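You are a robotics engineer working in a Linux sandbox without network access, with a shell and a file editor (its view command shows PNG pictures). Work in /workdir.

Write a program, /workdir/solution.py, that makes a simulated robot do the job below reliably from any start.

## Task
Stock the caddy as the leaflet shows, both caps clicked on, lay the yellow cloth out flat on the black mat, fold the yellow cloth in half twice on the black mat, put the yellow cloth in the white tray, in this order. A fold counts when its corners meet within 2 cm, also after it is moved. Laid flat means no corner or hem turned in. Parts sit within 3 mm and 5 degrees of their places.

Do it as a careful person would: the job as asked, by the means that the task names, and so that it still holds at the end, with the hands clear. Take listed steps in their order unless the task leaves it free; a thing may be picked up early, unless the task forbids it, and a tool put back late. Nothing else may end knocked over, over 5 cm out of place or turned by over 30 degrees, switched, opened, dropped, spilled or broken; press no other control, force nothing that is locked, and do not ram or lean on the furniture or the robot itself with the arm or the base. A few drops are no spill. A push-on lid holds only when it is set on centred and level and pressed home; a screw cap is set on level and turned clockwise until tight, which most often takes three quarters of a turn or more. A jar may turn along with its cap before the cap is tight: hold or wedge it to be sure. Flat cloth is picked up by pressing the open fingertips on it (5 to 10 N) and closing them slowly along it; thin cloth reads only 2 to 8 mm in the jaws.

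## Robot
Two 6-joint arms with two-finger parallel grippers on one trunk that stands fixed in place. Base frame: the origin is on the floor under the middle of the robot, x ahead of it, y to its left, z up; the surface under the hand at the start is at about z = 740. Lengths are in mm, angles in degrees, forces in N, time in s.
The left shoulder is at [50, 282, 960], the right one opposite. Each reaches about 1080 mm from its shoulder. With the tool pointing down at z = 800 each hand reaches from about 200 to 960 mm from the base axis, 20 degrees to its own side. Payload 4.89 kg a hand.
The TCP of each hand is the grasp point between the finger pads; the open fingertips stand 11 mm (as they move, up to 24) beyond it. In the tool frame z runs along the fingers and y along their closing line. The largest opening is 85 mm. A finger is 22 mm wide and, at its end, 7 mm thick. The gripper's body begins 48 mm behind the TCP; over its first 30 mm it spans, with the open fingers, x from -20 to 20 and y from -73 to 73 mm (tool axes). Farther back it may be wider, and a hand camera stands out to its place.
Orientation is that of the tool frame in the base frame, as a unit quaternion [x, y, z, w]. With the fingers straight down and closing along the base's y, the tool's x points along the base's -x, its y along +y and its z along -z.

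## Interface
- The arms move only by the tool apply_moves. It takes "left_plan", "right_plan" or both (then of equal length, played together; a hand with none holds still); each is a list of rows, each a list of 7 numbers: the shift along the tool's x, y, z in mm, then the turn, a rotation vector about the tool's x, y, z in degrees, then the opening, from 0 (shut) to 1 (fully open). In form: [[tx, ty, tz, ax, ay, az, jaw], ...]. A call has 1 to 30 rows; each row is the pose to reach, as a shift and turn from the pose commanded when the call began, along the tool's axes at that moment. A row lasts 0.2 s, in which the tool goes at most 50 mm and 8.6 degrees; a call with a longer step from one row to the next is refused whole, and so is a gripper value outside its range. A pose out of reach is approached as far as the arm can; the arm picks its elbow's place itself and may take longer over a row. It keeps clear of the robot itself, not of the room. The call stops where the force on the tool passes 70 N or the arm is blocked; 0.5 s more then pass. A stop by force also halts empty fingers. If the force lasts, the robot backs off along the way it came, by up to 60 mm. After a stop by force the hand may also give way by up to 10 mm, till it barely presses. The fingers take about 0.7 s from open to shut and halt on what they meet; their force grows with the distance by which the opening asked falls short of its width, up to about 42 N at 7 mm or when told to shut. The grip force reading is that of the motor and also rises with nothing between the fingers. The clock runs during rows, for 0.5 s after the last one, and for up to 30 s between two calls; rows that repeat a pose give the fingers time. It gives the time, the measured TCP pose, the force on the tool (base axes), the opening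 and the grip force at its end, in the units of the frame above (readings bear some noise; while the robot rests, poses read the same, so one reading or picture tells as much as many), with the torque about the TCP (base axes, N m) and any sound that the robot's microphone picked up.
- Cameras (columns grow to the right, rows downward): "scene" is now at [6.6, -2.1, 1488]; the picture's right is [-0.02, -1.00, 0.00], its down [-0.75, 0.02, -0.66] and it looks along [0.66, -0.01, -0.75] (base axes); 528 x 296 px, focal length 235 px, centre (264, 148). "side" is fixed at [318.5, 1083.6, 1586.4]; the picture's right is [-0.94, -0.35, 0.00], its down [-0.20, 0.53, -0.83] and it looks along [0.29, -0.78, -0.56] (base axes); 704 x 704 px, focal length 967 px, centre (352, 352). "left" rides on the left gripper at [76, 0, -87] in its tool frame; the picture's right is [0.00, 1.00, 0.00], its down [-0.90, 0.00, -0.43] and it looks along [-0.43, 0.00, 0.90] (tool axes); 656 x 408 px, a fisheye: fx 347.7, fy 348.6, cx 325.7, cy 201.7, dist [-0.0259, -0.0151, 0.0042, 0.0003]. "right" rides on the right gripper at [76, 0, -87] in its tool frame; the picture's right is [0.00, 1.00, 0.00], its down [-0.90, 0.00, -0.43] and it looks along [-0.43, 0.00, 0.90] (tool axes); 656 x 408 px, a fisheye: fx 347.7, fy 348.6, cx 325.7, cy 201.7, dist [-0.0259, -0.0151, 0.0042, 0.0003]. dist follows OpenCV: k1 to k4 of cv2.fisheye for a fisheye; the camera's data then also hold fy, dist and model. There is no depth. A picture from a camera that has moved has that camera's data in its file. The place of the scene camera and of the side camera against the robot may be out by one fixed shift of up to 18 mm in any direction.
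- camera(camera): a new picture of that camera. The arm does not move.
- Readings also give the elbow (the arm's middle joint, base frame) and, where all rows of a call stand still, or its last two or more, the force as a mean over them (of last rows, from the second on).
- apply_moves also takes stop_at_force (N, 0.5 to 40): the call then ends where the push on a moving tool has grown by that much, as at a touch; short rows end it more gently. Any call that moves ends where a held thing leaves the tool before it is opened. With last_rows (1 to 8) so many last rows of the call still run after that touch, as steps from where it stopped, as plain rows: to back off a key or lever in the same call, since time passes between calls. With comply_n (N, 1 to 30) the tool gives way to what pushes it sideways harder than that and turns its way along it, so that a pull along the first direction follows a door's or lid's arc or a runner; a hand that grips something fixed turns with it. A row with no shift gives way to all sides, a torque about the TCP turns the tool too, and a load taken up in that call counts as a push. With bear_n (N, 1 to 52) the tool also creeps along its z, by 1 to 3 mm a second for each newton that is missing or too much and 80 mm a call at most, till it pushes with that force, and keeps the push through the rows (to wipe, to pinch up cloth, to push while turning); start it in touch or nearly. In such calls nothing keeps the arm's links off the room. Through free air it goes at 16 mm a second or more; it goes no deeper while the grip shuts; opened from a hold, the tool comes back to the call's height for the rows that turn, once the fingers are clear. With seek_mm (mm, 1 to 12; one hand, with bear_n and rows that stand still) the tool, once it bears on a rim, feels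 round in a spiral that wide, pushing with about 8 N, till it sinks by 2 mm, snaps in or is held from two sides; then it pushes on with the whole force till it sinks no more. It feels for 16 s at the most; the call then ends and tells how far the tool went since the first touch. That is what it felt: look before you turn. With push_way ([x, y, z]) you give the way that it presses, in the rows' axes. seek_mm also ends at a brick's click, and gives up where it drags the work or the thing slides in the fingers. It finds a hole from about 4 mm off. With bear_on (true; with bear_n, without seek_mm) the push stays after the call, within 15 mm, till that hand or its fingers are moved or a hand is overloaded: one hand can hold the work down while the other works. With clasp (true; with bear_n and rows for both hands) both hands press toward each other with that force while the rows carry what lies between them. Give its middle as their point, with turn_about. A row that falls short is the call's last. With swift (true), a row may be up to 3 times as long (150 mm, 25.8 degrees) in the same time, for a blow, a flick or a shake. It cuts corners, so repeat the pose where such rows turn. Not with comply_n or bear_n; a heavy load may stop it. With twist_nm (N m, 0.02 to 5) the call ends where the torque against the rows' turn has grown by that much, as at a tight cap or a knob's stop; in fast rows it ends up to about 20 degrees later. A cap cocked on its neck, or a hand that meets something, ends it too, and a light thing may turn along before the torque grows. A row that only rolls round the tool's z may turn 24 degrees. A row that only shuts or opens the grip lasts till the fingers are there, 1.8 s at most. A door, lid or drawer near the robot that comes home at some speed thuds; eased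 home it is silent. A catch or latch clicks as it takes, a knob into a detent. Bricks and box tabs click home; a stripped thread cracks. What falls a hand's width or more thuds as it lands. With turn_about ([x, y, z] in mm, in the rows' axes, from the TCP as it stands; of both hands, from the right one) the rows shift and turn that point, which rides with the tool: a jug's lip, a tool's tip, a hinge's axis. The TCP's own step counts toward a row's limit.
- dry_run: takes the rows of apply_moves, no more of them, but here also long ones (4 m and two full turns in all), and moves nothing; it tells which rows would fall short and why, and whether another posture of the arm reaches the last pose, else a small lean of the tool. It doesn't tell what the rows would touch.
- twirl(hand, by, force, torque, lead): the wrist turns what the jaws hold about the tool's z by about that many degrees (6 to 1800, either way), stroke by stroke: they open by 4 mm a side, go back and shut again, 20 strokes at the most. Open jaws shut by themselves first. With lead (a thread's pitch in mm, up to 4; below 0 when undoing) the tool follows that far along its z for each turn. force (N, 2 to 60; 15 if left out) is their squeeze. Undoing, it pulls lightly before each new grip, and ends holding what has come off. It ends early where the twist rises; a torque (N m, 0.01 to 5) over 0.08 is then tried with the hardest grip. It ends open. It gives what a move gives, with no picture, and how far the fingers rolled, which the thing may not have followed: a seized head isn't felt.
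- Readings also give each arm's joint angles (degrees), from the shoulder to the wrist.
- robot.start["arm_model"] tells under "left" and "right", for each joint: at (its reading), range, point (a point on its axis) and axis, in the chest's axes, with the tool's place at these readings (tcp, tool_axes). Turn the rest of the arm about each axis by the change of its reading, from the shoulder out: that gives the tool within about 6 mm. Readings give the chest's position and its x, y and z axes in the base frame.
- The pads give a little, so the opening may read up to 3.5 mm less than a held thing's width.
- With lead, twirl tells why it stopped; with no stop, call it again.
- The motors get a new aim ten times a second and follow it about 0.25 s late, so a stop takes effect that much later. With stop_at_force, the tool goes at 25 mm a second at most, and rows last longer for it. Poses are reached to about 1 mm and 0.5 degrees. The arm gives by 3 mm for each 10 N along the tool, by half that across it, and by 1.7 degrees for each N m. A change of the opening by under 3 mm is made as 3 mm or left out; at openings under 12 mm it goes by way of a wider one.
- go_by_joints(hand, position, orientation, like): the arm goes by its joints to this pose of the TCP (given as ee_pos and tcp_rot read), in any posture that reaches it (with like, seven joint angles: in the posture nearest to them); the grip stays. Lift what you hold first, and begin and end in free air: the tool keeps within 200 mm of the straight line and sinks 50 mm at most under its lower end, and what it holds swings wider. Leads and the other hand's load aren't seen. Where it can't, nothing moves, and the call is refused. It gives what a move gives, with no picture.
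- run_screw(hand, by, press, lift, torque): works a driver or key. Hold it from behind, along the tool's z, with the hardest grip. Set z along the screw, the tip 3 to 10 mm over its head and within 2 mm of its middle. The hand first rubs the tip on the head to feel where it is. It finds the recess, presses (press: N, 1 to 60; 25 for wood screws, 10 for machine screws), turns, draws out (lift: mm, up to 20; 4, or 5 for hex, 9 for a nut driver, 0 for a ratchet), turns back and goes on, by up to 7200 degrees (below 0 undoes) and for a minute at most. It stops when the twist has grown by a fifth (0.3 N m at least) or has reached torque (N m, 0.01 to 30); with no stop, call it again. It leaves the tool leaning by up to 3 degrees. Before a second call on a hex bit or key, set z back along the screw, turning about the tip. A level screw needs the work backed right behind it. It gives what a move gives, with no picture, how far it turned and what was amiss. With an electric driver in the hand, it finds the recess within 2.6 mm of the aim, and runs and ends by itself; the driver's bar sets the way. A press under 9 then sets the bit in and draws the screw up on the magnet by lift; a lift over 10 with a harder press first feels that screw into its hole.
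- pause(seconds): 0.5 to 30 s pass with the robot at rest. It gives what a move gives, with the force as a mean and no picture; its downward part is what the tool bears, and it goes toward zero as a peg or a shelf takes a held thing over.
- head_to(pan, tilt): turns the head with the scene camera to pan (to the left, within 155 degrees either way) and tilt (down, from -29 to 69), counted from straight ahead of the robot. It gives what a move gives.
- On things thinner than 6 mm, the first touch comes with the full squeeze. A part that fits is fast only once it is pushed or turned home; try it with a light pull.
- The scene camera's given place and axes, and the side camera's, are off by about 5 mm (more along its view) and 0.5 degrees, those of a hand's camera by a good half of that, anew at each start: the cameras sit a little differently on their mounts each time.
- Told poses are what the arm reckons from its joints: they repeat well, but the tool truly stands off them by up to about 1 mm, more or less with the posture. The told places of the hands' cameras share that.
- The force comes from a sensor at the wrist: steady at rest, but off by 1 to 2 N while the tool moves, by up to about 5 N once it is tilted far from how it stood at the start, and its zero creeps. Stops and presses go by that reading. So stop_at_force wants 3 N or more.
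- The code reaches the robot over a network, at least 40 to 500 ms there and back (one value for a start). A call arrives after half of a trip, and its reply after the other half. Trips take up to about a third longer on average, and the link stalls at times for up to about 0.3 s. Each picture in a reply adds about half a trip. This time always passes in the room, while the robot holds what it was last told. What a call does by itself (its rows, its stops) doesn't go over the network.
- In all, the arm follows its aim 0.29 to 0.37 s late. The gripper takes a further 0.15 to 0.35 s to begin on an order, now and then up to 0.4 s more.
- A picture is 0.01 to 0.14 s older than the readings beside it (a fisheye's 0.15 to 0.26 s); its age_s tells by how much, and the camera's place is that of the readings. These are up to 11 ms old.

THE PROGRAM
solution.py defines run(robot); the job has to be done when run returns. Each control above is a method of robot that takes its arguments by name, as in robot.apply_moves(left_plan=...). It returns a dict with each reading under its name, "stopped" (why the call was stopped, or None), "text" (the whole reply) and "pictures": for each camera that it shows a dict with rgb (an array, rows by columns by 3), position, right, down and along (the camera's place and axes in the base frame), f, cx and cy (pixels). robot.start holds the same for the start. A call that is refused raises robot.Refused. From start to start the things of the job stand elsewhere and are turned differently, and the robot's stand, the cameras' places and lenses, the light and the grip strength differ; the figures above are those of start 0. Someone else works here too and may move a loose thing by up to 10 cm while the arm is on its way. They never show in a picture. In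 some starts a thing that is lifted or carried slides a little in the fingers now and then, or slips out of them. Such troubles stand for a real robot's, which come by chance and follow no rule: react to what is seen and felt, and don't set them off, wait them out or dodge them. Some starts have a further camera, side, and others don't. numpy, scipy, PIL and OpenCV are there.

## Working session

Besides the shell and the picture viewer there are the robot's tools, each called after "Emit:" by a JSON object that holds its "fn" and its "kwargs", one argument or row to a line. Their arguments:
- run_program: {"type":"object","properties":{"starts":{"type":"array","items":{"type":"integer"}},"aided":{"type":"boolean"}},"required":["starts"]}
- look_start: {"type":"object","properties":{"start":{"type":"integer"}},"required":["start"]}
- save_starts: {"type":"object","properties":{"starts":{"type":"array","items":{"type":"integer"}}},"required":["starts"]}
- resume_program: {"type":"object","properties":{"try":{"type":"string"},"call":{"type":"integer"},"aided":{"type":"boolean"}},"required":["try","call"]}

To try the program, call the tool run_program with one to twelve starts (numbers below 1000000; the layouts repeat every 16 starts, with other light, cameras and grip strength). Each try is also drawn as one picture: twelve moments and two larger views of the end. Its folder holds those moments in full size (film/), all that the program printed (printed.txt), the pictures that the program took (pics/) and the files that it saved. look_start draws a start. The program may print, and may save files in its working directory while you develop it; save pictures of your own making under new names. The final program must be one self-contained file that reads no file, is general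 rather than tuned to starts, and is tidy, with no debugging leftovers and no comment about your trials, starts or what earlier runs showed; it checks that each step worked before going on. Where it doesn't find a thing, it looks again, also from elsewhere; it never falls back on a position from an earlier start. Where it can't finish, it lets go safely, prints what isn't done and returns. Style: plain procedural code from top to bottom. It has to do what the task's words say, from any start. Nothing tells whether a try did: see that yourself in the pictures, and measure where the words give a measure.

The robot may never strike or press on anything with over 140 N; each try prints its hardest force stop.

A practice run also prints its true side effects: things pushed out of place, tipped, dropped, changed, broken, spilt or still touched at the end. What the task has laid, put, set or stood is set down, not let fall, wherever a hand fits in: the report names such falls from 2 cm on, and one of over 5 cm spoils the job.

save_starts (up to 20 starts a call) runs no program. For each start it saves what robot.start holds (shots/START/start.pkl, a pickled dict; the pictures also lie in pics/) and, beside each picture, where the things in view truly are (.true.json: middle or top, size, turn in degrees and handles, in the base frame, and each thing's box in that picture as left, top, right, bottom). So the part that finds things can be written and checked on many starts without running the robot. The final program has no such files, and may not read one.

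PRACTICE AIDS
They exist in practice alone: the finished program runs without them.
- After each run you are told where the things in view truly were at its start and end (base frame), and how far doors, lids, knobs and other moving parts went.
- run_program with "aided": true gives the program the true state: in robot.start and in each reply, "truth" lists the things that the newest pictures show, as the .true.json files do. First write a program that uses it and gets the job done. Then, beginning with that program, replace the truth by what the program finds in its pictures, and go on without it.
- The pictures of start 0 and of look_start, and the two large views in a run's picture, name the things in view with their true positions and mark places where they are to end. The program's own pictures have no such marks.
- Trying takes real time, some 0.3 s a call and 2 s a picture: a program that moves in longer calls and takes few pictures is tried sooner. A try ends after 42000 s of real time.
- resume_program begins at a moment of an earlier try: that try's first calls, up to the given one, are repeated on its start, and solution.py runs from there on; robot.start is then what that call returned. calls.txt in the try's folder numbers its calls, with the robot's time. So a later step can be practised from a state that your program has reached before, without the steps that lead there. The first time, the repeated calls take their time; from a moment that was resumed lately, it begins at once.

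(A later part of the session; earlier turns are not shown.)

```bash
cd /workdir && cat src/h_edge.py src/j_fold.py src/x_main.py
```

```text
# ---------------------------------------------------------------- taking the cloth at the table's edge
# A pinch from above would crease the hems and could miss a layer, so the jaws take all layers by their faces.

TABLE_EDGE = -MAT_HALF[0] - 10  # in the mat's frame
OVERHANG = 22.0
TILT = 35.0  # how far the hands lean toward the robot to get under it
TOW_POINT = 46.0  # how far inside its leading side the cloth is pressed when it is towed


def side_by_side(middle, yaw, lean, span=100.0):
    """Poses of both hands back to back, with their fingertips either side of a point, leaning back from yaw."""
    left = at(toward(yaw + 90), 0)
    poses = {}
    for hand, side in SIDE.items():
        axes = turn(-lean * left) @ tips_at(middle, yaw - 90 * side, max(16 - span / 10, -6) * side * left[:2])[1]
        poses[hand] = middle + span / 2 * side * left - axes[:, 2] * tip(0), axes
    return poses


def cramped(poses):
    """Whether a wrist would come too near to its own shoulder."""
    return any(length((place - 265 * axes[:, 2])[:2] - ARM_BASE[hand]) < 292 for hand, (place, axes) in poses.items())


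def lane_of(mat):
    """The stretch of the table's edge, in the mat's frame, at which the cloth is taken."""
    roomy = [y for y in range(-70, 131, 5)
             if not cramped(side_by_side(at(on_mat(mat, TABLE_EDGE - OVERHANG, y), MAT), heading(mat[1][:, 0]), TILT))]
    if not roomy:
        raise Stuck("there is no room for the hands at the table's edge")
    return roomy[0], min(roomy[-1], roomy[0] + 80)


def tow(robot, outline, tracks, opening=50.0, holder=None):
    """Press the fingertips on the cloth and slide it, all its layers as one, through each hand's places and yaws."""
    grips = {hand: (place - opening / 2 * toward(yaw + 90), toward(yaw + 90), yaw) for hand, ((place, yaw), *_) in tracks.items()}
    *_, hand = tracks
    if not (hover(robot, grips, opening, 0) and still_there(look(robot, hand), outline, grips[hand][0])):
        return False
    press_cloth(robot, grips, 6)
    ways = {hand: [(at(place, pose(hand)[0][2] - V["sink"] * bool(holder)), down(yaw)) for place, yaw in track] for hand, track in tracks.items()}
    if not holder:
        return go_through(robot, ways, step=14, settle=1, bear_n=6)
    ways[holder] = [(pose(holder)[0] + at(place - tracks[hand][0][0], 0),) for place, _ in tracks[hand]]
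    return go_through(robot, ways, step=14, settle=1)


def tow_to_edge(robot, room, outline, quad):
    """Turn the quad's first side toward the robot and bring it over the table's edge. True if the hands got there.

    Limp cloth follows only where it is pressed: the open cloth at both near corners, the folded strip at both ends.
    """
    mat, (width, extent) = room["mat"], sides_of(quad)[:2]
    first = heading(quad[0] - quad[1]) - 90
    by, reach = wrap(heading(mat[1][:, 0]) - first), extent / 2 - TOW_POINT
    if width > 220:
        spots, drift = {"left": (-reach, 100, 0), "right": (-reach, -100, 0)}, 0
    elif extent > 220:
        spots, drift = {"left": (reach, 0, -180), "right": (-reach, 0, 0)}, -by
    else:
        spots, drift = {"right": (-reach, 0, 0)}, by
    x, y = in_mat(mat, quad.mean(0))
    back, aside = x - (TABLE_EDGE - OVERHANG + extent / 2), np.clip(y + drift, *room["lane"]) - y
    course = [(on_mat(mat, x - back * t ** 2, y + aside * t * (2 - t)), first + by * t) for t in np.linspace(0, 1, 10)]
    return tow(robot, outline, {hand: [(middle + ahead * toward(yaw) + left * toward(yaw + 90), yaw + twist) for middle, yaw in course]
                                for hand, (ahead, left, twist) in spots.items()})


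def take_by_faces(robot, mat, poses, thick=False, outline=None):
    """Get a finger of each hand under the overhang, raise it and shut the jaws on it. True if all hands then hold it.

    The poses have the shut fingertips at the table's edge.
    """
    def lower_tips_at(x, z, opening=80.0, wider=0):
        return {hand: (place + mat[1] @ [x, wider * SIDE[hand], z] + axes @ [0, np.sign(axes[2, 1]) * opening / 2, tip(0) - tip(opening)], axes, opening)
                for hand, (place, axes) in poses.items()}

    def creep(*spots):
        return go_through(robot, through([lower_tips_at(*spot) for spot in spots]), step=5, stop_at_force=6)

    rise(robot, poses, 900)
    if not go_through(robot, through([lower_tips_at(60, 110, wider=40), lower_tips_at(-32, 25)])):
        return False
    if outline is not None and not still_there(look(robot, "right"), outline, poses["right"][0]):
        return False
    if not creep((-28, -20)):
        return False
    creep((-26, -34), (-5, -34))
    keep("shot", [look(robot, hand) for hand in poses])
    # The upper fingertips keep close over the cloth, so that its corners can't flop over as they are raised.
    top, clear = (8, 20) if thick else (4, 7)
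    spots = [(np.interp(z, [-34, -24, -10, 0, 11], [-5, -8, -7, -5, 1]), z, np.clip((clear - z) / np.sin(np.radians(TILT)), 12, 80))
             for z in np.linspace(-34, top, 17)]
    if not play(robot, through([lower_tips_at(*spot) for spot in spots]), stop_at_force=8):
        jaws(robot, poses, 50)
        creep((-32, 25))
        return False
    play(robot, through([lower_tips_at(*spots[-1][:2], opening) for opening in [*np.arange(spots[-1][2] - 7, 12, -7), 0, 0, 0, 0, 0]]))
    keep("shot", [look(robot, hand) for hand in poses])
    return all(has_cloth(hand) for hand in poses)


def take_side(robot, mat, outline, quad):
    """Take the overhanging first side of the quad with both hands, next to its corners."""
    width = sides_of(quad)[0]
    middle = at(on_mat(mat, TABLE_EDGE, in_mat(mat, quad[:2].mean(0))[1]), MAT)
    poses = side_by_side(middle, heading(mat[1][:, 0]), TILT, width - 2 * V["face"] if width > 220 else 100)
    return take_by_faces(robot, mat, poses, width < 220, outline)


def side_to_take(mat, outline):
    """The cloth's corners, beginning with the side to take: the near one, or the right one if a fresh fold lies near."""
    quad = quad_toward(outline, mat[1][:2, 0])
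    width, extent = sides_of(quad)[:2]
    fresh_fold = extent < 220 and (width > 220 or in_mat(mat, quad[0])[0] > TABLE_EDGE + 60)
    return np.roll(quad, -1, 0) if fresh_fold else quad


def take_at_edge(robot, room, outline):
    """Bring a side of the cloth over the table's edge and take it. Gives where the cloth's corners lay, or None."""
    mat = room["mat"]
    quad = side_to_take(mat, outline)
    width, extent = sides_of(quad).reshape(2, 2).mean(0)
    for _ in range(5):
        # An overhang droops and a creased hem stands up, so the corners of that side are reckoned from the other two.
        quad[:2] = quad[:1:-1] + (extent if extent < 220 else CLOTH + 5) * unit(quad[:2].sum(0) - quad[2:].sum(0))
        overhang = TABLE_EDGE - in_mat(mat, quad[:2])[:, 0]
        trace("edge", overhang, in_mat(mat, quad[:2].mean(0))[1], room["lane"])
        if overhang.min() < OVERHANG - 9 or overhang.max() > OVERHANG + 12:
            if not tow_to_edge(robot, room, outline, quad):
                break
        elif take_side(robot, mat, outline, quad):
            return quad
        outline = stand_back(robot, mat)
        quad = quad_toward(outline, mat[1][:2, 0])
        if abs(sides_of(quad)[2] - width) > 20:
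            break
    return None


# ---------------------------------------------------------------- folding and putting away

def fold_in_half(robot, room, outline):
    """One side goes over onto the opposite one."""
    quad = take_at_edge(robot, room, outline)
    if quad is None:
        return
    mat, way = room["mat"], left_of(unit(quad[2] - quad[3]))
    x, y = in_mat(mat, quad[:2].mean(0))
    start, end = on_mat(mat, TABLE_EDGE, y), quad[2:].mean(0) - (TABLE_EDGE - x + V["short"]) * way
    first = heading(mat[1][:, 0])
    last = 2 * heading(way) - first
    stations = []
    for a in np.linspace(0.35, np.pi, 9):
        point, share = at((start + end - np.cos(a) * (end - start)) / 2, MAT + 11 + 70 * np.sin(a)), ramp(a, 0.7, 2.6)
        stations.append(side_by_side(point, first + share * (last - first), TILT - share * (TILT + 15), span_now()))
    if carry(robot, through(stations), step=25, ease=2, settle=1):
        keep("shot", [look(robot, hand) for hand in HANDS])
        jaws(robot, HANDS, 45)
        keep("shot", [look(robot, hand) for hand in HANDS])


def over_tray(tray, x, z):
    """Poses of both hands over the tray, leaning toward the robot as their reach needs and their shoulders allow."""
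    for lean in (25, 30, 20, 35, 15, 40, 10, 45, 5, 50, 0, 55, 60):
        poses = side_by_side(at(on_mat(tray, x, 0), MAT + z), heading(tray[1][:, 0]), lean)
        if not cramped(poses) and all(overreach(hand, place, axes[:, 2]) < 0 for hand, (place, axes) in poses.items()):
            return poses
    raise Stuck("the white tray is out of reach")


def hang_over_tray(robot, room):
    """Lift the cloth and bring it over the tray, wherever that is by then. True if it hangs there."""
    mat = room["mat"]
    held = (fingertips("left") + fingertips("right")) / 2
    lift = [side_by_side(held + mat[1] @ [x, 0, z], heading(mat[1][:, 0]), lean) for x, z, lean in ((25, 70, 25), (100, 175, 15))]
    if not carry(robot, through(lift), step=25, ease=3):
        return False
    keep("shot", [look(robot, hand) for hand in HANDS])
    for _ in range(3):
        if not carry(robot, through([over_tray(room["tray"], 30, 185)]), step=25, ease=4, settle=2):
            return False
        before = room["tray"]
        room["tray"] = tray_in([look(robot, hand) for hand in HANDS], before[0][:2]) or before
        if length(room["tray"][0] - before[0]) < 15:
            break
    return True


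def put_away(robot, room, outline):
    """Take the folded cloth by its hems, let it hang, and lay it into the tray with its crease first."""
    room["tray"] = find_tray(robot, room["mat"])
    if take_at_edge(robot, room, outline) is not None and hang_over_tray(robot, room):
        laying = [over_tray(room["tray"], x, z) for x, z in ((74, 160), (74, 120), (8, 82), (-25, 44), (-37, 14))]
        if carry(robot, through(laying), step=15, ease=3):
            jaws(robot, HANDS, 36)
            away = [room["tray"][1] @ [x, 0, z] for x, z in ((-20, 3), (-30, 30), (-10, 90))]
            go_through(robot, {hand: [(pose(hand)[0] + step,) for step in away] for hand in HANDS}, step=10)


def in_tray(tray, outline):
    return outside_box(in_mat(tray, outline), TRAY_HALF, TRAY_HALF).max() < -1


def fold_and_put_away(robot, mat, caddy):
    """Each step is judged by how the cloth lies after it. After a spoilt one the cloth is laid out afresh."""
    lane = lane_of(mat)
    middle = at(on_mat(mat, np.clip(620 - mat[0][0], -60, 25), lane[0] + 20), MAT), mat[1]
    room = dict(mat=mat, caddy=caddy, tray=find_tray(robot, mat), lane=lane, middle=middle)
    outline, folds = see_cloth(robot, mat), 0
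    for _ in range(24):
        if folds == 0:
            outline = spread_cloth(robot, room, outline)
        trace("DO", ["fold1", "fold2", "tray"][folds])
        if folds < 2:
            fold_in_half(robot, room, outline)
        else:
            put_away(robot, room, outline)
        outline = stand_back(robot, mat)
        if folds < 2 and lies_folded(outline, folds + 1) and on_the_mat(mat, outline):
            folds += 1
        elif not (folds and lies_folded(outline, folds)):
            folds = 0
        elif in_tray(room["tray"], outline):
            return
    raise Stuck("the cloth could not be folded and put in the tray")


def run(robot):
    note(robot.start)
    for hand in HANDS:
        asked[hand], mount[hand] = FULL, np.zeros(6)
    try:
        park(robot, ["right"])
        mat = find_mat(robot, "left")
        caddy = stock_caddy(robot, mat)
        park(robot, ["left"])
        find_mat(robot, "right")
        fold_and_put_away(robot, mat, caddy)
        park(robot, HANDS)
        print("Done.")
    except (Stuck, robot.Refused) as trouble:
        print("Not done:", trouble)
```

```bash
cd /workdir && cat src/i_spread.py; cat src/z_debug.py; cat x_cloth.py; cat build.py
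```

```text
# ---------------------------------------------------------------- laying the cloth out

HANG = 320.0  # the height over the mat at which the cloth hangs clear of it
SLACK = 16.0
BACK_TO_BACK = (-90, 90)  # the yaws of the hands with their cameras outward


def inward_at(outline, point):
    inward = unit(outline[length(outline - point) < 70].mean(0) - point)
    return inward if depth_in(outline, point + 40 * inward) > 8 else unit(outline.mean(0) - point)


def take_anywhere(robot, room, outline, tries):
    """Take the top layer with the right hand, clear of the corners, which a pinch would crease for good.

    On a heap the place is near its end. Otherwise it is a hand's width from a corner, and another one at each try.
    """
    inward = np.array([inward_at(outline, point) for point in outline])
    awkward = awkwardness(room, "right", outline + 18 * inward)
    wanted = (length(outline - outline.mean(0)) - 3 * awkward).argmax()
    corners = sorted(corners_of(outline), key=lambda corner: abs(corner["angle"] - 90))
    if tries and corners:
        wanted = corners[(tries - 1) // 2 % len(corners)]["index"] + 42 * (-1) ** tries
    best = (length(outline - outline[wanted % len(outline)]) + 10 * awkward).argmin()
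    trace("anywhere", in_mat(room["mat"], outline[best]), awkward[best])
    grips = {"right": grip_at(room, outline[best] + (56 if tries else 64) * inward[best], -inward[best])}
    if awkward[best] > 25 or not (hover(robot, grips, 48, 0) and still_there(look(robot, "right"), outline, outline[best])):
        return False
    jaws(robot, grips, 0)
    shift(robot, "right", 12 * UP, step=5)
    keep("shot", [look(robot, "right")])
    if not has_cloth("right"):
        jaws(robot, grips, 48)
    return has_cloth("right") or pinch(robot, outline, grips, 0.3)


def tip_near(outline, point):
    """The outline's tip near a point, the way inward from it, and how far it strays from a plain square corner."""
    near = [corner["place"] for corner in corners_of(outline) if length(corner["place"] - point) < 30]
    point = min(near or [point], key=lambda place: length(place - point))
    around = outline[length(outline - point) < 40] - point
    inward = unit(around.mean(0))
    return point, inward, np.abs(np.abs(around @ left_of(inward)) - around @ inward - 3).max() / np.sqrt(2)


def take_trailing(robot, room, hand, holder, merit_of, leeway, yaw=90):
    """Tow the corner that trails behind the holder over the table's edge and take it there. True if the hand then holds it."""
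    mat, held, ahead = room["mat"], fingertips(holder)[:2], room["mat"][1][:2, 0]
    go(robot, hand, opening=FULL, settle=1)
    view = look_from(robot, hand, at(on_mat(mat, -120, room["lane"][0] + 30 + 30 * SIDE[hand]), 1100), 0, 15)
    outline, _ = trace_outline([view], mat[0][:2] - [300, 330], mat[0][:2] + [200, 300])
    keep("outline", ([view], outline))
    if outline is None:
        return False
    point, inward, flaw = tip_near(outline, outline[merit_of(in_mat(mat, outline)[:, 0], length(outline - held)).argmax()])
    first, by, y = heading(inward), wrap(heading(ahead) - heading(inward)), in_mat(mat, point)[1]
    trace("tip", in_mat(mat, point), length(point - held), by, flaw)
    if flaw > leeway or abs(by) > 70 or length(point - held) < 190 or awkwardness(room, hand, point + 40 * inward) > 8:
        return False
    edge = on_mat(mat, TABLE_EDGE, np.clip(y, *room["lane"]))
    track = list(zip(np.linspace(point + 40 * inward, edge + (40 - OVERHANG) * ahead, 4), np.linspace(first, first + by, 4)))
    return (tow(robot, outline, {hand: track}, 20, holder)
            and take_by_faces(robot, mat, {hand: tips_at(at(edge, MAT), heading(ahead) + yaw, -TILT * ahead)}, True))


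def lay_train(robot, room, yaw):
    """Let the cloth hang from the right hand and drag it across the mat, so that it trails out toward the robot."""
    mat, y = room["mat"], room["lane"][0]
    near, far = on_mat(mat, -235, y + 110), on_mat(mat, 165, y - 60)
    lean = -45 * unit(far - ARM_BASE["right"])
    lift = [(at(pose("right")[0], 930) + at(lean, 0),), tips_at(at(on_mat(mat, 60, -120), MAT + 390), yaw, lean),
            tips_at(at(near, MAT + 390), yaw)]
    drag = [tips_at(at((far + near) / 2, MAT + 140), yaw), tips_at(at(far, MAT + 45), 90, lean / 4)]
    return carry(robot, {"right": lift}, step=35, ease=5, settle=2) and carry(robot, {"right": drag}, ease=2)


def take_first_corner(robot, room, leeway):
    for yaw in (30, 120, -30, 160):
        if not lay_train(robot, room, yaw):
            break
        if take_trailing(robot, room, "left", "right", lambda x, apart: apart, leeway):
            return True
        leave_cloth(robot, room["mat"], ["left"])
        park(robot, ["left"])
    return False


def between_hands(place, span, yaws, x, z, lean=0.0, toe=0.0):
    """Poses of both hands, side by side ahead of a place on the mat, toed in and leaning back."""
    ahead = heading(place[1][:, 0])
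    return {hand: tips_at(at(on_mat(place, x, side * span / 2), MAT + z), ahead - side * toe + yaw, -lean * toward(ahead - side * toe))
            for (hand, side), yaw in zip(SIDE.items(), yaws)}


def span_now():
    return length(fingertips("left") - fingertips("right"))


def carry_between(robot, place, span, yaws, stations, **options):
    return carry(robot, through([between_hands(place, span, yaws, *station) for station in stations]), **options)


def hang_between(robot, place, yaws):
    """Lift the cloth by both hands, a little slack, and swing it round till it hangs across a place on the mat."""
    left, right = fingertips("left"), fingertips("right")
    first, last = heading(left - right), heading(place[1][:, 1])
    ways = {hand: [] for hand in HANDS}
    for share, z in ((0, 70), (0.25, 180), (0.5, 250), (0.75, 300), (1, HANG)):
        middle = (1 - share) * (left + right)[:2] / 2 + share * place[0][:2]
        across = toward(first + share * wrap(last - first)) * (span_now() / 2 - SLACK / 2 * ramp(share, -0.1, 0.25))
        for hand, yaw in zip(HANDS, yaws):
            yaw = (1 - share) * lean_and_yaw(hand, *pose(hand))[3] + share * (last - 90 + yaw)
            ways[hand].append(tips_at(at(middle + SIDE[hand] * across, MAT + z), yaw))
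    return carry(robot, ways, step=35, ease=4)


def draw_out(robot, place, yaws):
    """Lift the cloth and part the hands till it is taut. True if they then still hold it."""
    if not hang_between(robot, place, yaws):
        return False
    slipped = carry_between(robot, place, 395, yaws, [(0, HANG)], step=3, stop_at_force=3)
    trace("span", span_now())
    return not slipped and all(has_cloth(hand) for hand in HANDS)


def lay_down(robot, place, span, yaws, toe):
    """Lay the cloth that hangs by two corners down toward the robot, and slip the fingers out from under them."""
    far = CLOTH / 2
    stations = [(far + 60, 310, 20, toe / 2), (far + 60, 290, 20, toe / 2), (90 - far, 45, 25, toe), (15 - far, 12, TILT, toe)]
    if carry_between(robot, place, span, yaws, stations, ease=3):
        keep("shot", [look(robot, hand) for hand in HANDS])
        jaws(robot, HANDS, 22)
        go_through(robot, {hand: [(pose(hand)[0] - at(back * unit(pose(hand)[1][:2, 2]), -up),) for back, up in ((24, 3), (30, 25))]
                           for hand in HANDS}, step=8)


def take_next_corner(robot, room, hand, holder, yaws, x, askew, leeway):
    """Drag the cloth away from the robot by both hands; then one of them lets go and takes the corner that trails."""
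    mat = room["mat"]
    course = at(on_mat(mat, x, room["lane"][0] + 20), MAT), turn(askew * UP) @ mat[1]
    drag = [(-190, 310), (-190, 255), (-60, 90), (115, 60, -askew / 2)]
    if not (draw_out(robot, room["middle"], yaws) and carry_between(robot, course, 0.93 * span_now(), yaws, drag, ease=3)):
        return False
    leave_cloth(robot, mat, [hand])
    return take_trailing(robot, room, hand, holder, lambda x, apart: -x - np.maximum(apart - CLOTH, 0), leeway, -90 * SIDE[hand])


def open_out(robot, room, leeway):
    """From the right hand's hold on any part of the cloth, get hold of two corners and lay it down by them.

    What trails farthest behind one hand is a corner. What then trails behind both is a neighbour of that corner.
    The first corner may be twisted, so the left hand changes over to the second one's other neighbour.
    """
    if (take_first_corner(robot, room, leeway)
            and take_next_corner(robot, room, "right", "left", (0, 0), -45, 0, leeway)
            and take_next_corner(robot, room, "left", "right", (0, 90), -5, -25, leeway)
            and draw_out(robot, room["middle"], (-90, -90))):
        lay_down(robot, room["middle"], span_now() - V["less"], (-90, -90), 45)


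def near_hem_is_open(mat, outline):
    quad = quad_toward(outline, mat[1][:2, 0])
    hem = np.linspace(*quad[:2], 20)
    return area_of(outline) > 0.8 * CLOTH ** 2 and sides_of(quad).min() > CLOTH - 25 and min(depth_in(outline, point) for point in hem) > -10


def spread_cloth(robot, room, outline):
    """Work on the cloth till it lies flat on the mat. Gives its outline."""
    tries, relaid = int(area_of(outline) > 0.4 * CLOTH ** 2), False
    while not (lies_flat(outline) and on_the_mat(room["mat"], outline)):
        relaid = not relaid and near_hem_is_open(room["mat"], outline)
        if relaid:
            trace("DO hem")
            if take_at_edge(robot, room, outline) is not None and hang_between(robot, room["middle"], BACK_TO_BACK):
                lay_down(robot, room["middle"], span_now() + SLACK, BACK_TO_BACK, 0)
        elif tries < 20:
            trace("DO open")
            if take_anywhere(robot, room, outline, tries):
                open_out(robot, room, 7 + tries)
            tries += 1
        else:
            raise Stuck("the cloth could not be laid out flat")
        outline = stand_back(robot, room["mat"])
    return outline


def stand_back(robot, mat):
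    """Let go of the cloth and see how it lies."""
    leave_cloth(robot, mat, HANDS)
    park(robot, ["left"])
    return see_cloth(robot, mat)


import pickle as _pk, time as _time, sys as _sys
np.set_printoptions(precision=2, suppress=True, linewidth=220)
_log = []
_n = [0]
_C = []
def _w(*a):
    with open('log.txt', 'a') as f: f.write(' '.join('%.2f' % x if isinstance(x, (float, np.floating)) else str(x).replace('\n', '') for x in a) + '\n')
def trace(*a): _w('  #', *a)
def keep(name, obj):
    if name == 'outline' and _C:
        c = np.array(_C[0]['own_corners']); _w('  # TRUE', c.astype(int).tolist(), _C[0]['lies_open'], _C[0]['top_z'], 'CENTRE', *((obj[1].min(0) + obj[1].max(0)) / 2 if obj[1] is not None else (0, 0)), 'gaps', sorted(round(float(length(c[i] - c[j]))) for i in range(4) for j in range(i)))
    if name == 'outline' and obj[1] is not None:
        views, o = obj; c = (o.min(0) + o.max(0)) / 2; g = at(plan_grid(c - 230, c + 230, 1.0)[:460, :460], MAT + 2)
        w = [shown(v, g) * unit(v['position'] - g)[..., 2] ** 16 + 1e-12 for v in views]
        im = (sum(a[..., None] * sample(v['rgb'], project(v, g)) for a, v in zip(w, views)) / sum(w)[..., None]).astype(np.uint8)
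        for p in o[::3]: cv2.circle(im, tuple(np.round(p - c + 230).astype(int)[::-1].tolist()), 0, (255, 0, 0), -1)
        cv2.imwrite('o%03d.png' % _n[0], im[::-1, ::-1, ::-1])
_T0 = _time.time()
LIMIT = 3300
class _Spy:
    def __init__(self, robot): self.r = robot; self.start = robot.start; self.Refused = robot.Refused; self.T = {}
    def __getattr__(self, name):
        f = getattr(self.r, name)
        def call(**k):
            if _time.time() - _T0 > LIMIT: raise Stuck('time')
            t0 = _time.time(); r = f(**k); _n[0] += 1
            fr = _sys._getframe(1); names = []
            while fr and fr.f_code.co_name != 'run': names.append(fr.f_code.co_name); fr = fr.f_back
            who = '/'.join([n for n in names if n not in ('play', 'go_all', 'go', 'look', 'look_from')][:2][::-1])
            if name == 'camera':
                p = r['pictures'][k['camera']]
                _pk.dump((dict(p, rgb=None), r.get('truth'), {a: b for a, b in now.items() if a not in ('pictures', 'arm_model')}, dict(mount), dict(neutral)), open('%03d_%s.pkl' % (_n[0], k['camera']), 'wb'))
                new = []
                for t in r.get('truth') or []:
                    if t['name'] == 'yellow cloth': _C[:] = [t]; v = (np.array(t['own_corners']).astype(int).tolist(), t['lies_open'], t['top_z'])
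                    elif 'tilt' in t: v = ([int(x) for x in t['centre']], t['tilt'])
                    else: continue
                    if self.T.get(t['name']) != v: new.append((t['name'], *v))
                    self.T[t['name']] = v
                _w(_n[0], 'CAM', k['camera'], who, *new)
            elif name != 'dry_run':
                hs = [h for h in HANDS if h + '_plan' in k] or HANDS
                _w(_n[0], who, len(k.get(hs[0] + '_plan', [])), 't%.0f' % r['time_s'], '%.0fs' % (_time.time() - t0),
                   *['%s %s F%s w%s g%.0f' % (h[0], r[h + '_ee_pos'], [round(x) for x in r[h + '_force']], r[h + '_width'], r[h + '_finger_force']) for h in hs],
                   (r['stopped'] or '')[11:75], r.get('heard', ''), *[a[:40] for a in r if 'approached' in a or 'meet' in a])
            return r
        return call
_run = run
def run(robot):
    t0 = _time.time()
    _run(_Spy(robot))
    _w('real time', _time.time() - t0)
V = dict(margin=36, short=7, face=13, sink=1.5, less=4)
import glob,sys,re
final='final' in sys.argv
fs=sorted(glob.glob('src/[a-x]_*.py'))
s=''.join(open(f).read() for f in fs)
for a in sys.argv[1:]:
    if a.endswith('.py'): s+='\n\n'+open(a).read()
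if final: s=''.join(l for l in s.splitlines(True) if not re.match(r'\s*(trace|keep)\(',l))
else: s+=open('src/z_debug.py').read()
compile(s,'s','exec'); open('solution.py','w').write(s); print(len(s.splitlines()),'lines')
```

```bash
cd /workdir && sed -n 1,140p src/c_vision.py; cat mk.py x_lib.py x_e1.py x_e2.py x_e4.py
```

```text
# ---------------------------------------------------------------- pictures

def make_view(picture, hand, readings):
    view = dict(picture, hand=hand)
    view["axes"] = np.array([picture["right"], picture["down"], picture["along"]], float)
    view["smooth"] = cv2.GaussianBlur(picture["rgb"].astype(np.float32), (0, 0), 0.8)
    view["tones"] = tones(view["smooth"])
    view["relief"] = tones(view["smooth"] + 20) * np.float32([1.6, 2.0, 1.0])
    place, axes = pose(hand, readings)
    half, end = readings[hand + "_width"] / 2, tip(readings[hand + "_width"])
    clear = np.ones(picture["rgb"].shape[:2], np.float32)
    for side in (-1, 1):
        pad = [(x, half + y, end + z) for x in (-12, 12) for y in (-1, 9) for z in (1, -45)]
        link = [(x, half + y, end + z) for x in (-15, 15) for y, z in ((0, -36), (9, -22), (30, -40), (36, -62), (0, -62))]
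        for corners in (pad, link):
            pixels = project(view, place + (np.array(corners) * [1, side, 1]) @ axes.T)
            cv2.fillConvexPoly(clear, cv2.convexHull(np.round(pixels).astype(np.int32)), 0)
    clear[:3] = clear[-25:] = clear[:, :3] = clear[:, -3:] = 0
    view["clear"] = clear
    return view


def look(robot, hand):
    return make_view(robot.camera(camera=hand)["pictures"][hand], hand, now)


def look_from(robot, hand, place, yaw, pitch=0.0):
    """Put the hand's camera at this place, or as near as it reaches, and take a picture."""
    axes = down(yaw, pitch)
    place = place - axes @ CAMERA
    while overreach(hand, place, axes[:, 2]) > 0:
        place = place + 10 * at(unit(ARM_BASE[hand] - place[:2]), 0)
    go(robot, hand, place, axes, settle=2)
    return look(robot, hand)


def look_both_ways(robot, hand, spot, z):
    """Two opposite views of one spot, which between them show how the camera sits on the hand."""
    yaws = middle_yaw(hand, spot) + np.array([-85, 85])
    if lean_and_yaw(hand, *pose(hand))[3] > yaws.mean():
        yaws = yaws[::-1]
    return [look_from(robot, hand, at(spot[:2] - CAMERA[0] * toward(yaw), z), yaw) for yaw in yaws]


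def project(view, points, offset=None):
    """The pixels at which points of the base frame show."""
    offset = mount[view["hand"]] if offset is None else offset
    d = (points - np.asarray(view["position"])) @ (turn(offset[3:]) @ view["axes"]).T + offset[:3]
    r = np.maximum(np.hypot(d[..., 0], d[..., 1]), 1e-9)
    angle = np.minimum(np.arctan2(r, d[..., 2]), 1.5)
    if view.get("model") == "fisheye":
        bent = angle * np.polyval([*view["dist"][::-1], 1], angle ** 2)
    else:
        bent = np.tan(angle)
    return d[..., :2] * (bent / r)[..., None] * [view["f"], view.get("fy", view["f"])] + [view["cx"], view["cy"]]


def sample(image, pixels):
    """Values of an image at pixels of any array shape; zero outside."""
    flat = np.asarray(pixels, np.float32).reshape(-1, 2)
    block = np.pad(flat, ((0, 256 - len(flat) % 256), (0, 0))).reshape(-1, 256, 2)
    values = cv2.remap(image, block, None, cv2.INTER_LINEAR).reshape(-1, *image.shape[2:])
    return values[:len(flat)].reshape(*pixels.shape[:-1], *image.shape[2:])


def plan_grid(low, high, step):
    """Plan positions, indexed by x and y."""
    return np.stack(np.meshgrid(*(np.arange(a, b, step) for a, b in zip(low, high)), indexing="ij"), -1).astype(float)


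def tones(rgb):
    """Warmth, greenness and lightness, on a log scale so that light and colour cast only add to them."""
    r, g, b = np.moveaxis(np.log(rgb + 8), -1, 0)
    return np.stack([r - b, g - (r + b) / 2, g], -1)


def balance(views):
    """Take the black mat, the dark area in front of the robot, as the camera's neutral colour."""
    spots = at(plan_grid((420, -200), (840, 220), 8), MAT)
    seen = np.vstack([sample(v["tones"], project(v, spots))[shown(v, spots) > 0.99] for v in views])
    dark = seen[:, 2] < np.percentile(seen[:, 2], 20) + 0.25
    neutral[views[0]["hand"]] = np.median(seen[dark], 0)


COLOURS = {  # for warmth, greenness and lightness: the edges (none, full) of each colour
    "teal": ([(-0.1, -0.3)], [(0.14, 0.24)], [(-0.1, 0.3)]),
    "blue": ([(-0.06, -0.18)], [(0.2, 0.14)], []),
    "white": ([(0.42, 0.28), (-0.12, -0.03)], [(0.15, 0.09)], [(0.25, 0.5)]),
    "bristle": ([(0.42, 0.28), (-0.02, 0.07)], [(0.15, 0.09)], [(0.7, 0.45)]),
    "brown": ([(0.62, 0.76), (1.25, 1.1)], [(-0.08, 0.0), (0.22, 0.15)], []),
    "red": ([(0.3, 0.55)], [(-0.03, -0.14)], []),
    "green": ([(-0.35, -0.2), (0.4, 0.25)], [(0.07, 0.16)], []),
    "black": ([(0.35, 0.2), (-0.3, -0.15)], [(0.18, 0.1)], [(0.55, 0.35)]),
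    "wood": ([(0.33, 0.45), (0.85, 0.72)], [(0.02, 0.05), (0.16, 0.12)], []),
    "yellow": ([(0.55, 0.8)], [(0.14, 0.24)], []),
}


def colour_at(view, colour, points):
    """How much each point shows this colour, from 0 to 1."""
    if colour not in view:
        tone = view["tones"] - neutral[view["hand"]]
        share = view["clear"].copy()
        for k, limits in enumerate(COLOURS[colour]):
            for none, full in limits:
                share *= ramp(tone[..., k], none, full)
        view[colour] = share
    return sample(view[colour], project(view, points))


def shown(view, points):
    return colour_at(view, "clear", points)


def edge_pixels(view, points, tangents):
    pixels = project(view, points)
    return pixels, unit(project(view, points + 0.1 * tangents) - pixels)[..., ::-1] * [1, -1]


def edge_support(view, points, tangents):
    """How clearly the picture has edges along these points, summed over their last axis."""
    pixels, normals = edge_pixels(view, points, tangents)
    across, along = (length(sample(view["relief"], pixels + 1.3 * d) - sample(view["relief"], pixels - 1.3 * d))
                     for d in (normals, normals[..., ::-1] * [1, -1]))
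    return (np.tanh(np.maximum(across - 1.5 * along, 0) / 0.2) * shown(view, points)).sum(-1)


def nearest_edges(view, points, tangents, reach):
    """For each point of a model's edges: the strongest edge across it, the edge's normal, and whether there is one."""
    pixels, normals = edge_pixels(view, points, tangents)
    steps = np.arange(-reach - 2.25, reach + 2.3, 0.125)
    lines = [sample(view[kind], pixels[:, None] + steps[:, None] * normals[:, None]) for kind in ("relief", "smooth")]
    contrast, slope = (length(line[:, 16:] - line[:, :-16]) for line in lines)
    steps = steps[8:-8]
    peak = (contrast >= np.roll(contrast, 1, 1)) & (contrast >= np.roll(contrast, -1, 1)) & (np.abs(steps) < reach + 0.7)
    merit = contrast * peak * (1 - 0.3 * (steps / (reach + 2)) ** 2)
    # The log scale finds edges in any light but draws them toward their dark side; the plain values place them.
    close = np.abs(steps - steps[merit.argmax(1), None]) <= 1.25
    found = pixels + steps[(slope * close).argmax(1), None] * normals
import sys,re,subprocess,glob
run,x=sys.argv[1:3]; S=[]
for d in glob.glob('runs/%s*'%run):
    L=[l for l in open(d+'/log.txt') if l.startswith('  # mat')]
    P=[[list(map(float,g.split())) for g in re.findall(r'\[([^]]*)\]',l)] for l in L]
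    if len(L)>1: S.append((P[0][0][:2],float(L[0].split(']')[1].split()[0]),P[0][1],P[1][1],P[0][2],P[1][2]))
open('x_tmp.py','w').write(open('x_lib.py').read()+'\nSETUP = %r\n'%(S,)+open(x).read())
subprocess.run(['python3','build.py','x_tmp.py'])
V = dict(margin=36, short=7, face=13, sink=1.5, less=4)
def begin(robot):
    note(robot.start)
    T = {t["name"]: t for t in robot.camera(camera="scene")["truth"]}
    m, yaw, ml, mr, nl, nr = min(SETUP, key=lambda s: length(np.array(s[0]) - T["black mat"]["top"][:2]))
    for hand in HANDS:
        asked[hand] = min(now[hand + "_width"], FULL) if now[hand + "_width"] > 11 else 0
    mount.update(left=np.array(ml), right=np.array(mr)); neutral.update(left=np.array(nl), right=np.array(nr))
    mat = [np.array([*m, 742.]), turn(UP * yaw)]
    caddy = (np.array(T["cleaning caddy"]["centre"]), turn(UP * T["cleaning caddy"]["yaw"]))
    t = T["white tray"]
    return dict(mat=mat, caddy=caddy, tray=(np.array(t.get("top", t.get("centre"))), turn(UP * wrap(t["yaw"], 90))), lane=lane_of(mat), middle=(at(on_mat(mat, np.clip(620 - mat[0][0], -60, 25), lane_of(mat)[0] + 20), MAT), mat[1]))

def truth(robot, cam="right"):
    T = {t["name"]: t for t in robot.camera(camera=cam)["truth"]}
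    return np.array(T["yellow cloth"]["own_corners"]) if "yellow cloth" in T else None

def peek(robot, what, hand="left"):
    T = {t["name"]: t for t in robot.camera(camera=hand)["truth"]}
    if "yellow cloth" in T:
        c = np.array(T["yellow cloth"]["own_corners"]); trace("REL", what, c[1, :2].astype(int).tolist(), (c - [*c[1, :2], 743]).astype(int).tolist())

def nudge(robot, hand, place, by, force=5, opening=0):
    way = unit(by)
    grip = (np.array(place, float), left_of(way), wrap(heading(way), 180))
    hover(robot, {hand: grip}, opening, 0)
    play(robot, {hand: [(*pose(hand), opening)] * 9}, bear_n=force)
    p, a = pose(hand)
    play(robot, {hand: [(p + at(by, 0) * s, a, opening) for s in (.2, .4, .6, .8, 1, 1)]}, bear_n=force)
    rise(robot, [hand], 830, step=15)
def run(robot):
    room = begin(robot)
    outline = see_cloth(robot, room["mat"])
    for folds in range(3):
        trace("DO", ["fold1", "fold2", "tray"][folds])
        (fold_in_half if folds < 2 else put_away)(robot, room, outline)
        outline = stand_back(robot, room["mat"])
        if not lies_folded(outline, min(folds + 1, 2)): break
    trace("in tray", in_tray(room["tray"], outline))
def run(robot):
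    room = begin(robot)
    outline = see_cloth(robot, room["mat"])
    fold_in_half(robot, room, outline)
    lies_folded(stand_back(robot, room["mat"]), 2)
def run(robot):
    room = begin(robot)
    outline = see_cloth(robot, room["mat"])
    if take_anywhere(robot, room, outline, 0):
        open_out(robot, room, 7)
    lies_flat(stand_back(robot, room["mat"]))
```

```bash
cd /workdir && cat summ.py rs.sh cs.sh lg.sh ex.py t22.py; ls runs | tail -5; ls runs/088* | head -30
```

```text
import sys,re,glob
for d in sorted(glob.glob('runs/%s_*'%sys.argv[1])):
    if len(sys.argv)>2 and d.split('start')[1] not in sys.argv[2:]: continue
    out=[]; n=0; who=''; on=False
    for l in open(d+'/log.txt'):
        if l.startswith('  # V'): out.append('='.join(l.split()[2:])); continue
        m=re.match(r'(\d+) (\S+)',l)
        if m:
            n,who=m.groups(); last=l
            if not on: continue
            if 'approached' in l: out.append('SHORT:%s@%s'%(who.split('/')[0],n))
            elif 'left the tool' in l: out.append('LEFT@%s'%n)
            elif 'passed' in l or 'block' in l: out.append('STOP:%s@%s'%(who,n))
            elif 'meet' in l: out.append('MEET@%s'%n)
            if 'pinch/go_through' in l or 'anywhere/jaws' in l or re.search('take_by_faces [5-9] ',l): out.append(''.join(a+'%.0f'%float(b) for a,b in re.findall(r' ([lr]) \[.*?w([\d.]+)',l)))
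        elif '# TRUE' in l and 'take_trailing' not in last and 'take_near' not in last: out.append('>%d@%s'%(100*float(l.split(']] ')[1].split()[0]),n)+('g'+l.split('gaps')[1].split(',')[1].strip() if do=='fold1' else 'g'+l.split(',')[-1].strip(' ]\n') if do in('fold2','tray') else '') if on else '')
        elif '# tip' in l: out.append('t%.0f'%float(l.split()[-1]))
        elif '# span' in l: out.append('s%.0f'%float(l.split()[2]))
        elif '# DO' in l: do=l.split()[2]; out.append('| '+do); on=True
    print(d[14:],' '.join(out))
#!/bin/bash
# summary of the last N resume runs
A=""
for d in $(ls runs | tail -${1:-1}); do echo "== $d"
awk '/^[0-9]/{n=$1} /TRUE/{sub(/# TRUE/,n)} {print}' runs/$d/log.txt | grep -E "${2:-gaps|# [eDi]|# folded|faces 13|approached|left the|passed|meet|real}" | grep -v see_cloth | sed -E "s/\('(cleaning|screen|dusting|swab|spray|battery|bit|pick|leaflet|black|teal|white)[^)]*\) ?//g; s/\('yellow cloth', //; s/, /,/g; s/\.[0-9]+([], )])/\1/g; s/ +/ /g; s/take_at_edge.//; s/CENTRE [^ ]* [^ ]* //" | cut -c1-140
A="$A $d"
done
python3 - $A <<'P'
import sys,glob,cv2,numpy as np
from mont import mont
ims=[];lab=[]
for d in sys.argv[1:]:
    for f in sorted(glob.glob('runs/%s/o*.png'%d)):
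        im=cv2.imread(f)[45:-45,45:-45,::-1]; ims.append(np.uint8(np.clip(im*(215/np.percentile(im[...,0],93)),0,255))); lab.append(d[9:]+':'+f[-7:-4])
mont(ims,'v/a.png',7,0.55,lab)
P
D=$(ls runs | tail -$1); for d in $D; do echo == $d; ./lg.sh $d 5 900 'anywhere/jaws|pinch/go_t|# (tip|span|flat)|faces [5-9]|left the|approached|meet|lay_down.*yellow|see_cloth.*yellow' | cut -c1-130; done; python3 ch.py 6 0.55 $D
#!/bin/bash
# lg.sh dir from to [pattern]
awk -v a=$2 -v b=$3 '/^[0-9]/{n=$1} n>=a&&n<=b' runs/$1/log.txt | grep -E "${4:-yellow|#|jaws|left the|real}" | sed -E "s/\('(cleaning|screen|dusting|swab|spray|battery|bit|pick|leaflet|black|teal)[^)]*\) ?//g; s/\('yellow cloth', //; s/, /,/g; s/\.[0-9]([],])/\1/g" | cut -c1-150
from dev import *
import os
d=sys.argv[1]; ims=[];lab=[]
for a in sys.argv[3:]:
    dd,n=(a.split(':') if ':' in a else (d,a))
    if '_' not in dd: dd=d.split('_')[0]+'_start'+dd
    if n[0]=='o':
        im=cv2.imread('runs/%s/o%03d.png'%(dd,int(n[1:])))[45:-45,45:-45,::-1]; im=np.uint8(np.clip(im*(215/np.percentile(im[...,0],90)),0,255)); im=cv2.resize(im,(300,300),interpolation=cv2.INTER_AREA)
    else:
        v=view(dd,int(n)); im=v['rgb'][60:360,175:475].astype(float); im=np.uint8(np.clip((im/255)**.7*270,0,255))
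    ims.append(im); lab.append(a)
mont(ims,'v/a.png',int(sys.argv[2]),1.0,lab)
# corner motion in fold N (mat frame): t22.py RUN fold1|fold2|tray
import sys,re,glob,numpy as np
for d in sorted(sum([glob.glob('runs/%s*'%a) for a in sys.argv[2:]],[])):
    L=open(d+'/log.txt').read().splitlines(); s=int(d.split('start')[1])%16
    yaw=np.radians([-1,2,-4,7,4,3,-7,0,6,2,2,0,3,0,-7,6][s]); R=np.array([[np.cos(yaw),np.sin(yaw),0],[-np.sin(yaw),np.cos(yaw),0],[0,0,1]])
    on=False; S={}; c=None
    for l in L+['  # DO']:
        if '# DO' in l:
            if on and 'held' in S:
                a=S['pre']; o=np.argsort(-a[:,0]); far,near=o[:2],o[2:]
                if sys.argv[1]=='fold1':
                    far=far[np.argsort(-a[far,1])]; near=near[np.argsort(-a[near,1])]
                    f=lambda k:(S[k][near]-S[k][far]*[1,1,0]-[0,0,743]).round().astype(int).tolist()
                    print(d[5:].replace('_start',':'),'farmove',(S['held'][far]-a[far]).round().astype(int).tolist(),'in jaws',(S['shut'][near]-H).round().astype(int).tolist(),'held',f('held'),'end',f('end'),'farz',(S['end'][far,2]-743).astype(int))
                else:
                    far=far[np.argsort(a[far,2])]; near=near[np.argsort(a[near,2])]; ref=a[far].mean(0)*[1,1,0]+[0,0,743]
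                    f=lambda k,i:(S[k][i]-ref).round().astype(int).tolist()
                    print(d[5:].replace('_start',':'),'far',f('pre',far),'near',(a[near]-ref+[290,0,0]).round().astype(int).tolist(),'jaws',(S['shut'][near]-H[1]).round().astype(int).tolist(),'| held',f('held',far),f('held',near),'| end',f('end',far),f('end',near))
            on=sys.argv[1] in l; S={}
        m=re.search(r"'yellow cloth', (\[\[.*?\]\])",l)
        if m: c=np.array(eval(m[1]),float)@R.T
        if not on: continue
        if '# edge' in l: S['pre']=c
        if re.search('take_by_faces [5-9] ',l): H=np.array([eval(p) for p in re.findall(r' [lr] (\[.*?\])',l)])@R.T+[14,0,-20]
        if 'CAM' in l and 'take_by_faces' in l: S['shut']=c
        if 'CAM' in l and 'fold_in_half' in l and 'held' not in S: S['held']=c
        if '# folded?' in l: S['end']=c
088_start233
088_start234
088_start235
088_start236
088_start239
runs/088_start224:
003_left.pkl
005_left.pkl
007_left.pkl
009_left.pkl
012_left.pkl
014_left.pkl
016_left.pkl
018_left.pkl
020_left.pkl
022_left.pkl
025_left.pkl
029_left.pkl
031_left.pkl
037_left.pkl
039_left.pkl
041_left.pkl
043_left.pkl
046_left.pkl
051_left.pkl
053_left.pkl
059_left.pkl
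061_left.pkl
063_left.pkl
065_left.pkl
068_left.pkl
072_left.pkl
074_left.pkl
080_left.pkl
082_left.pkl
```

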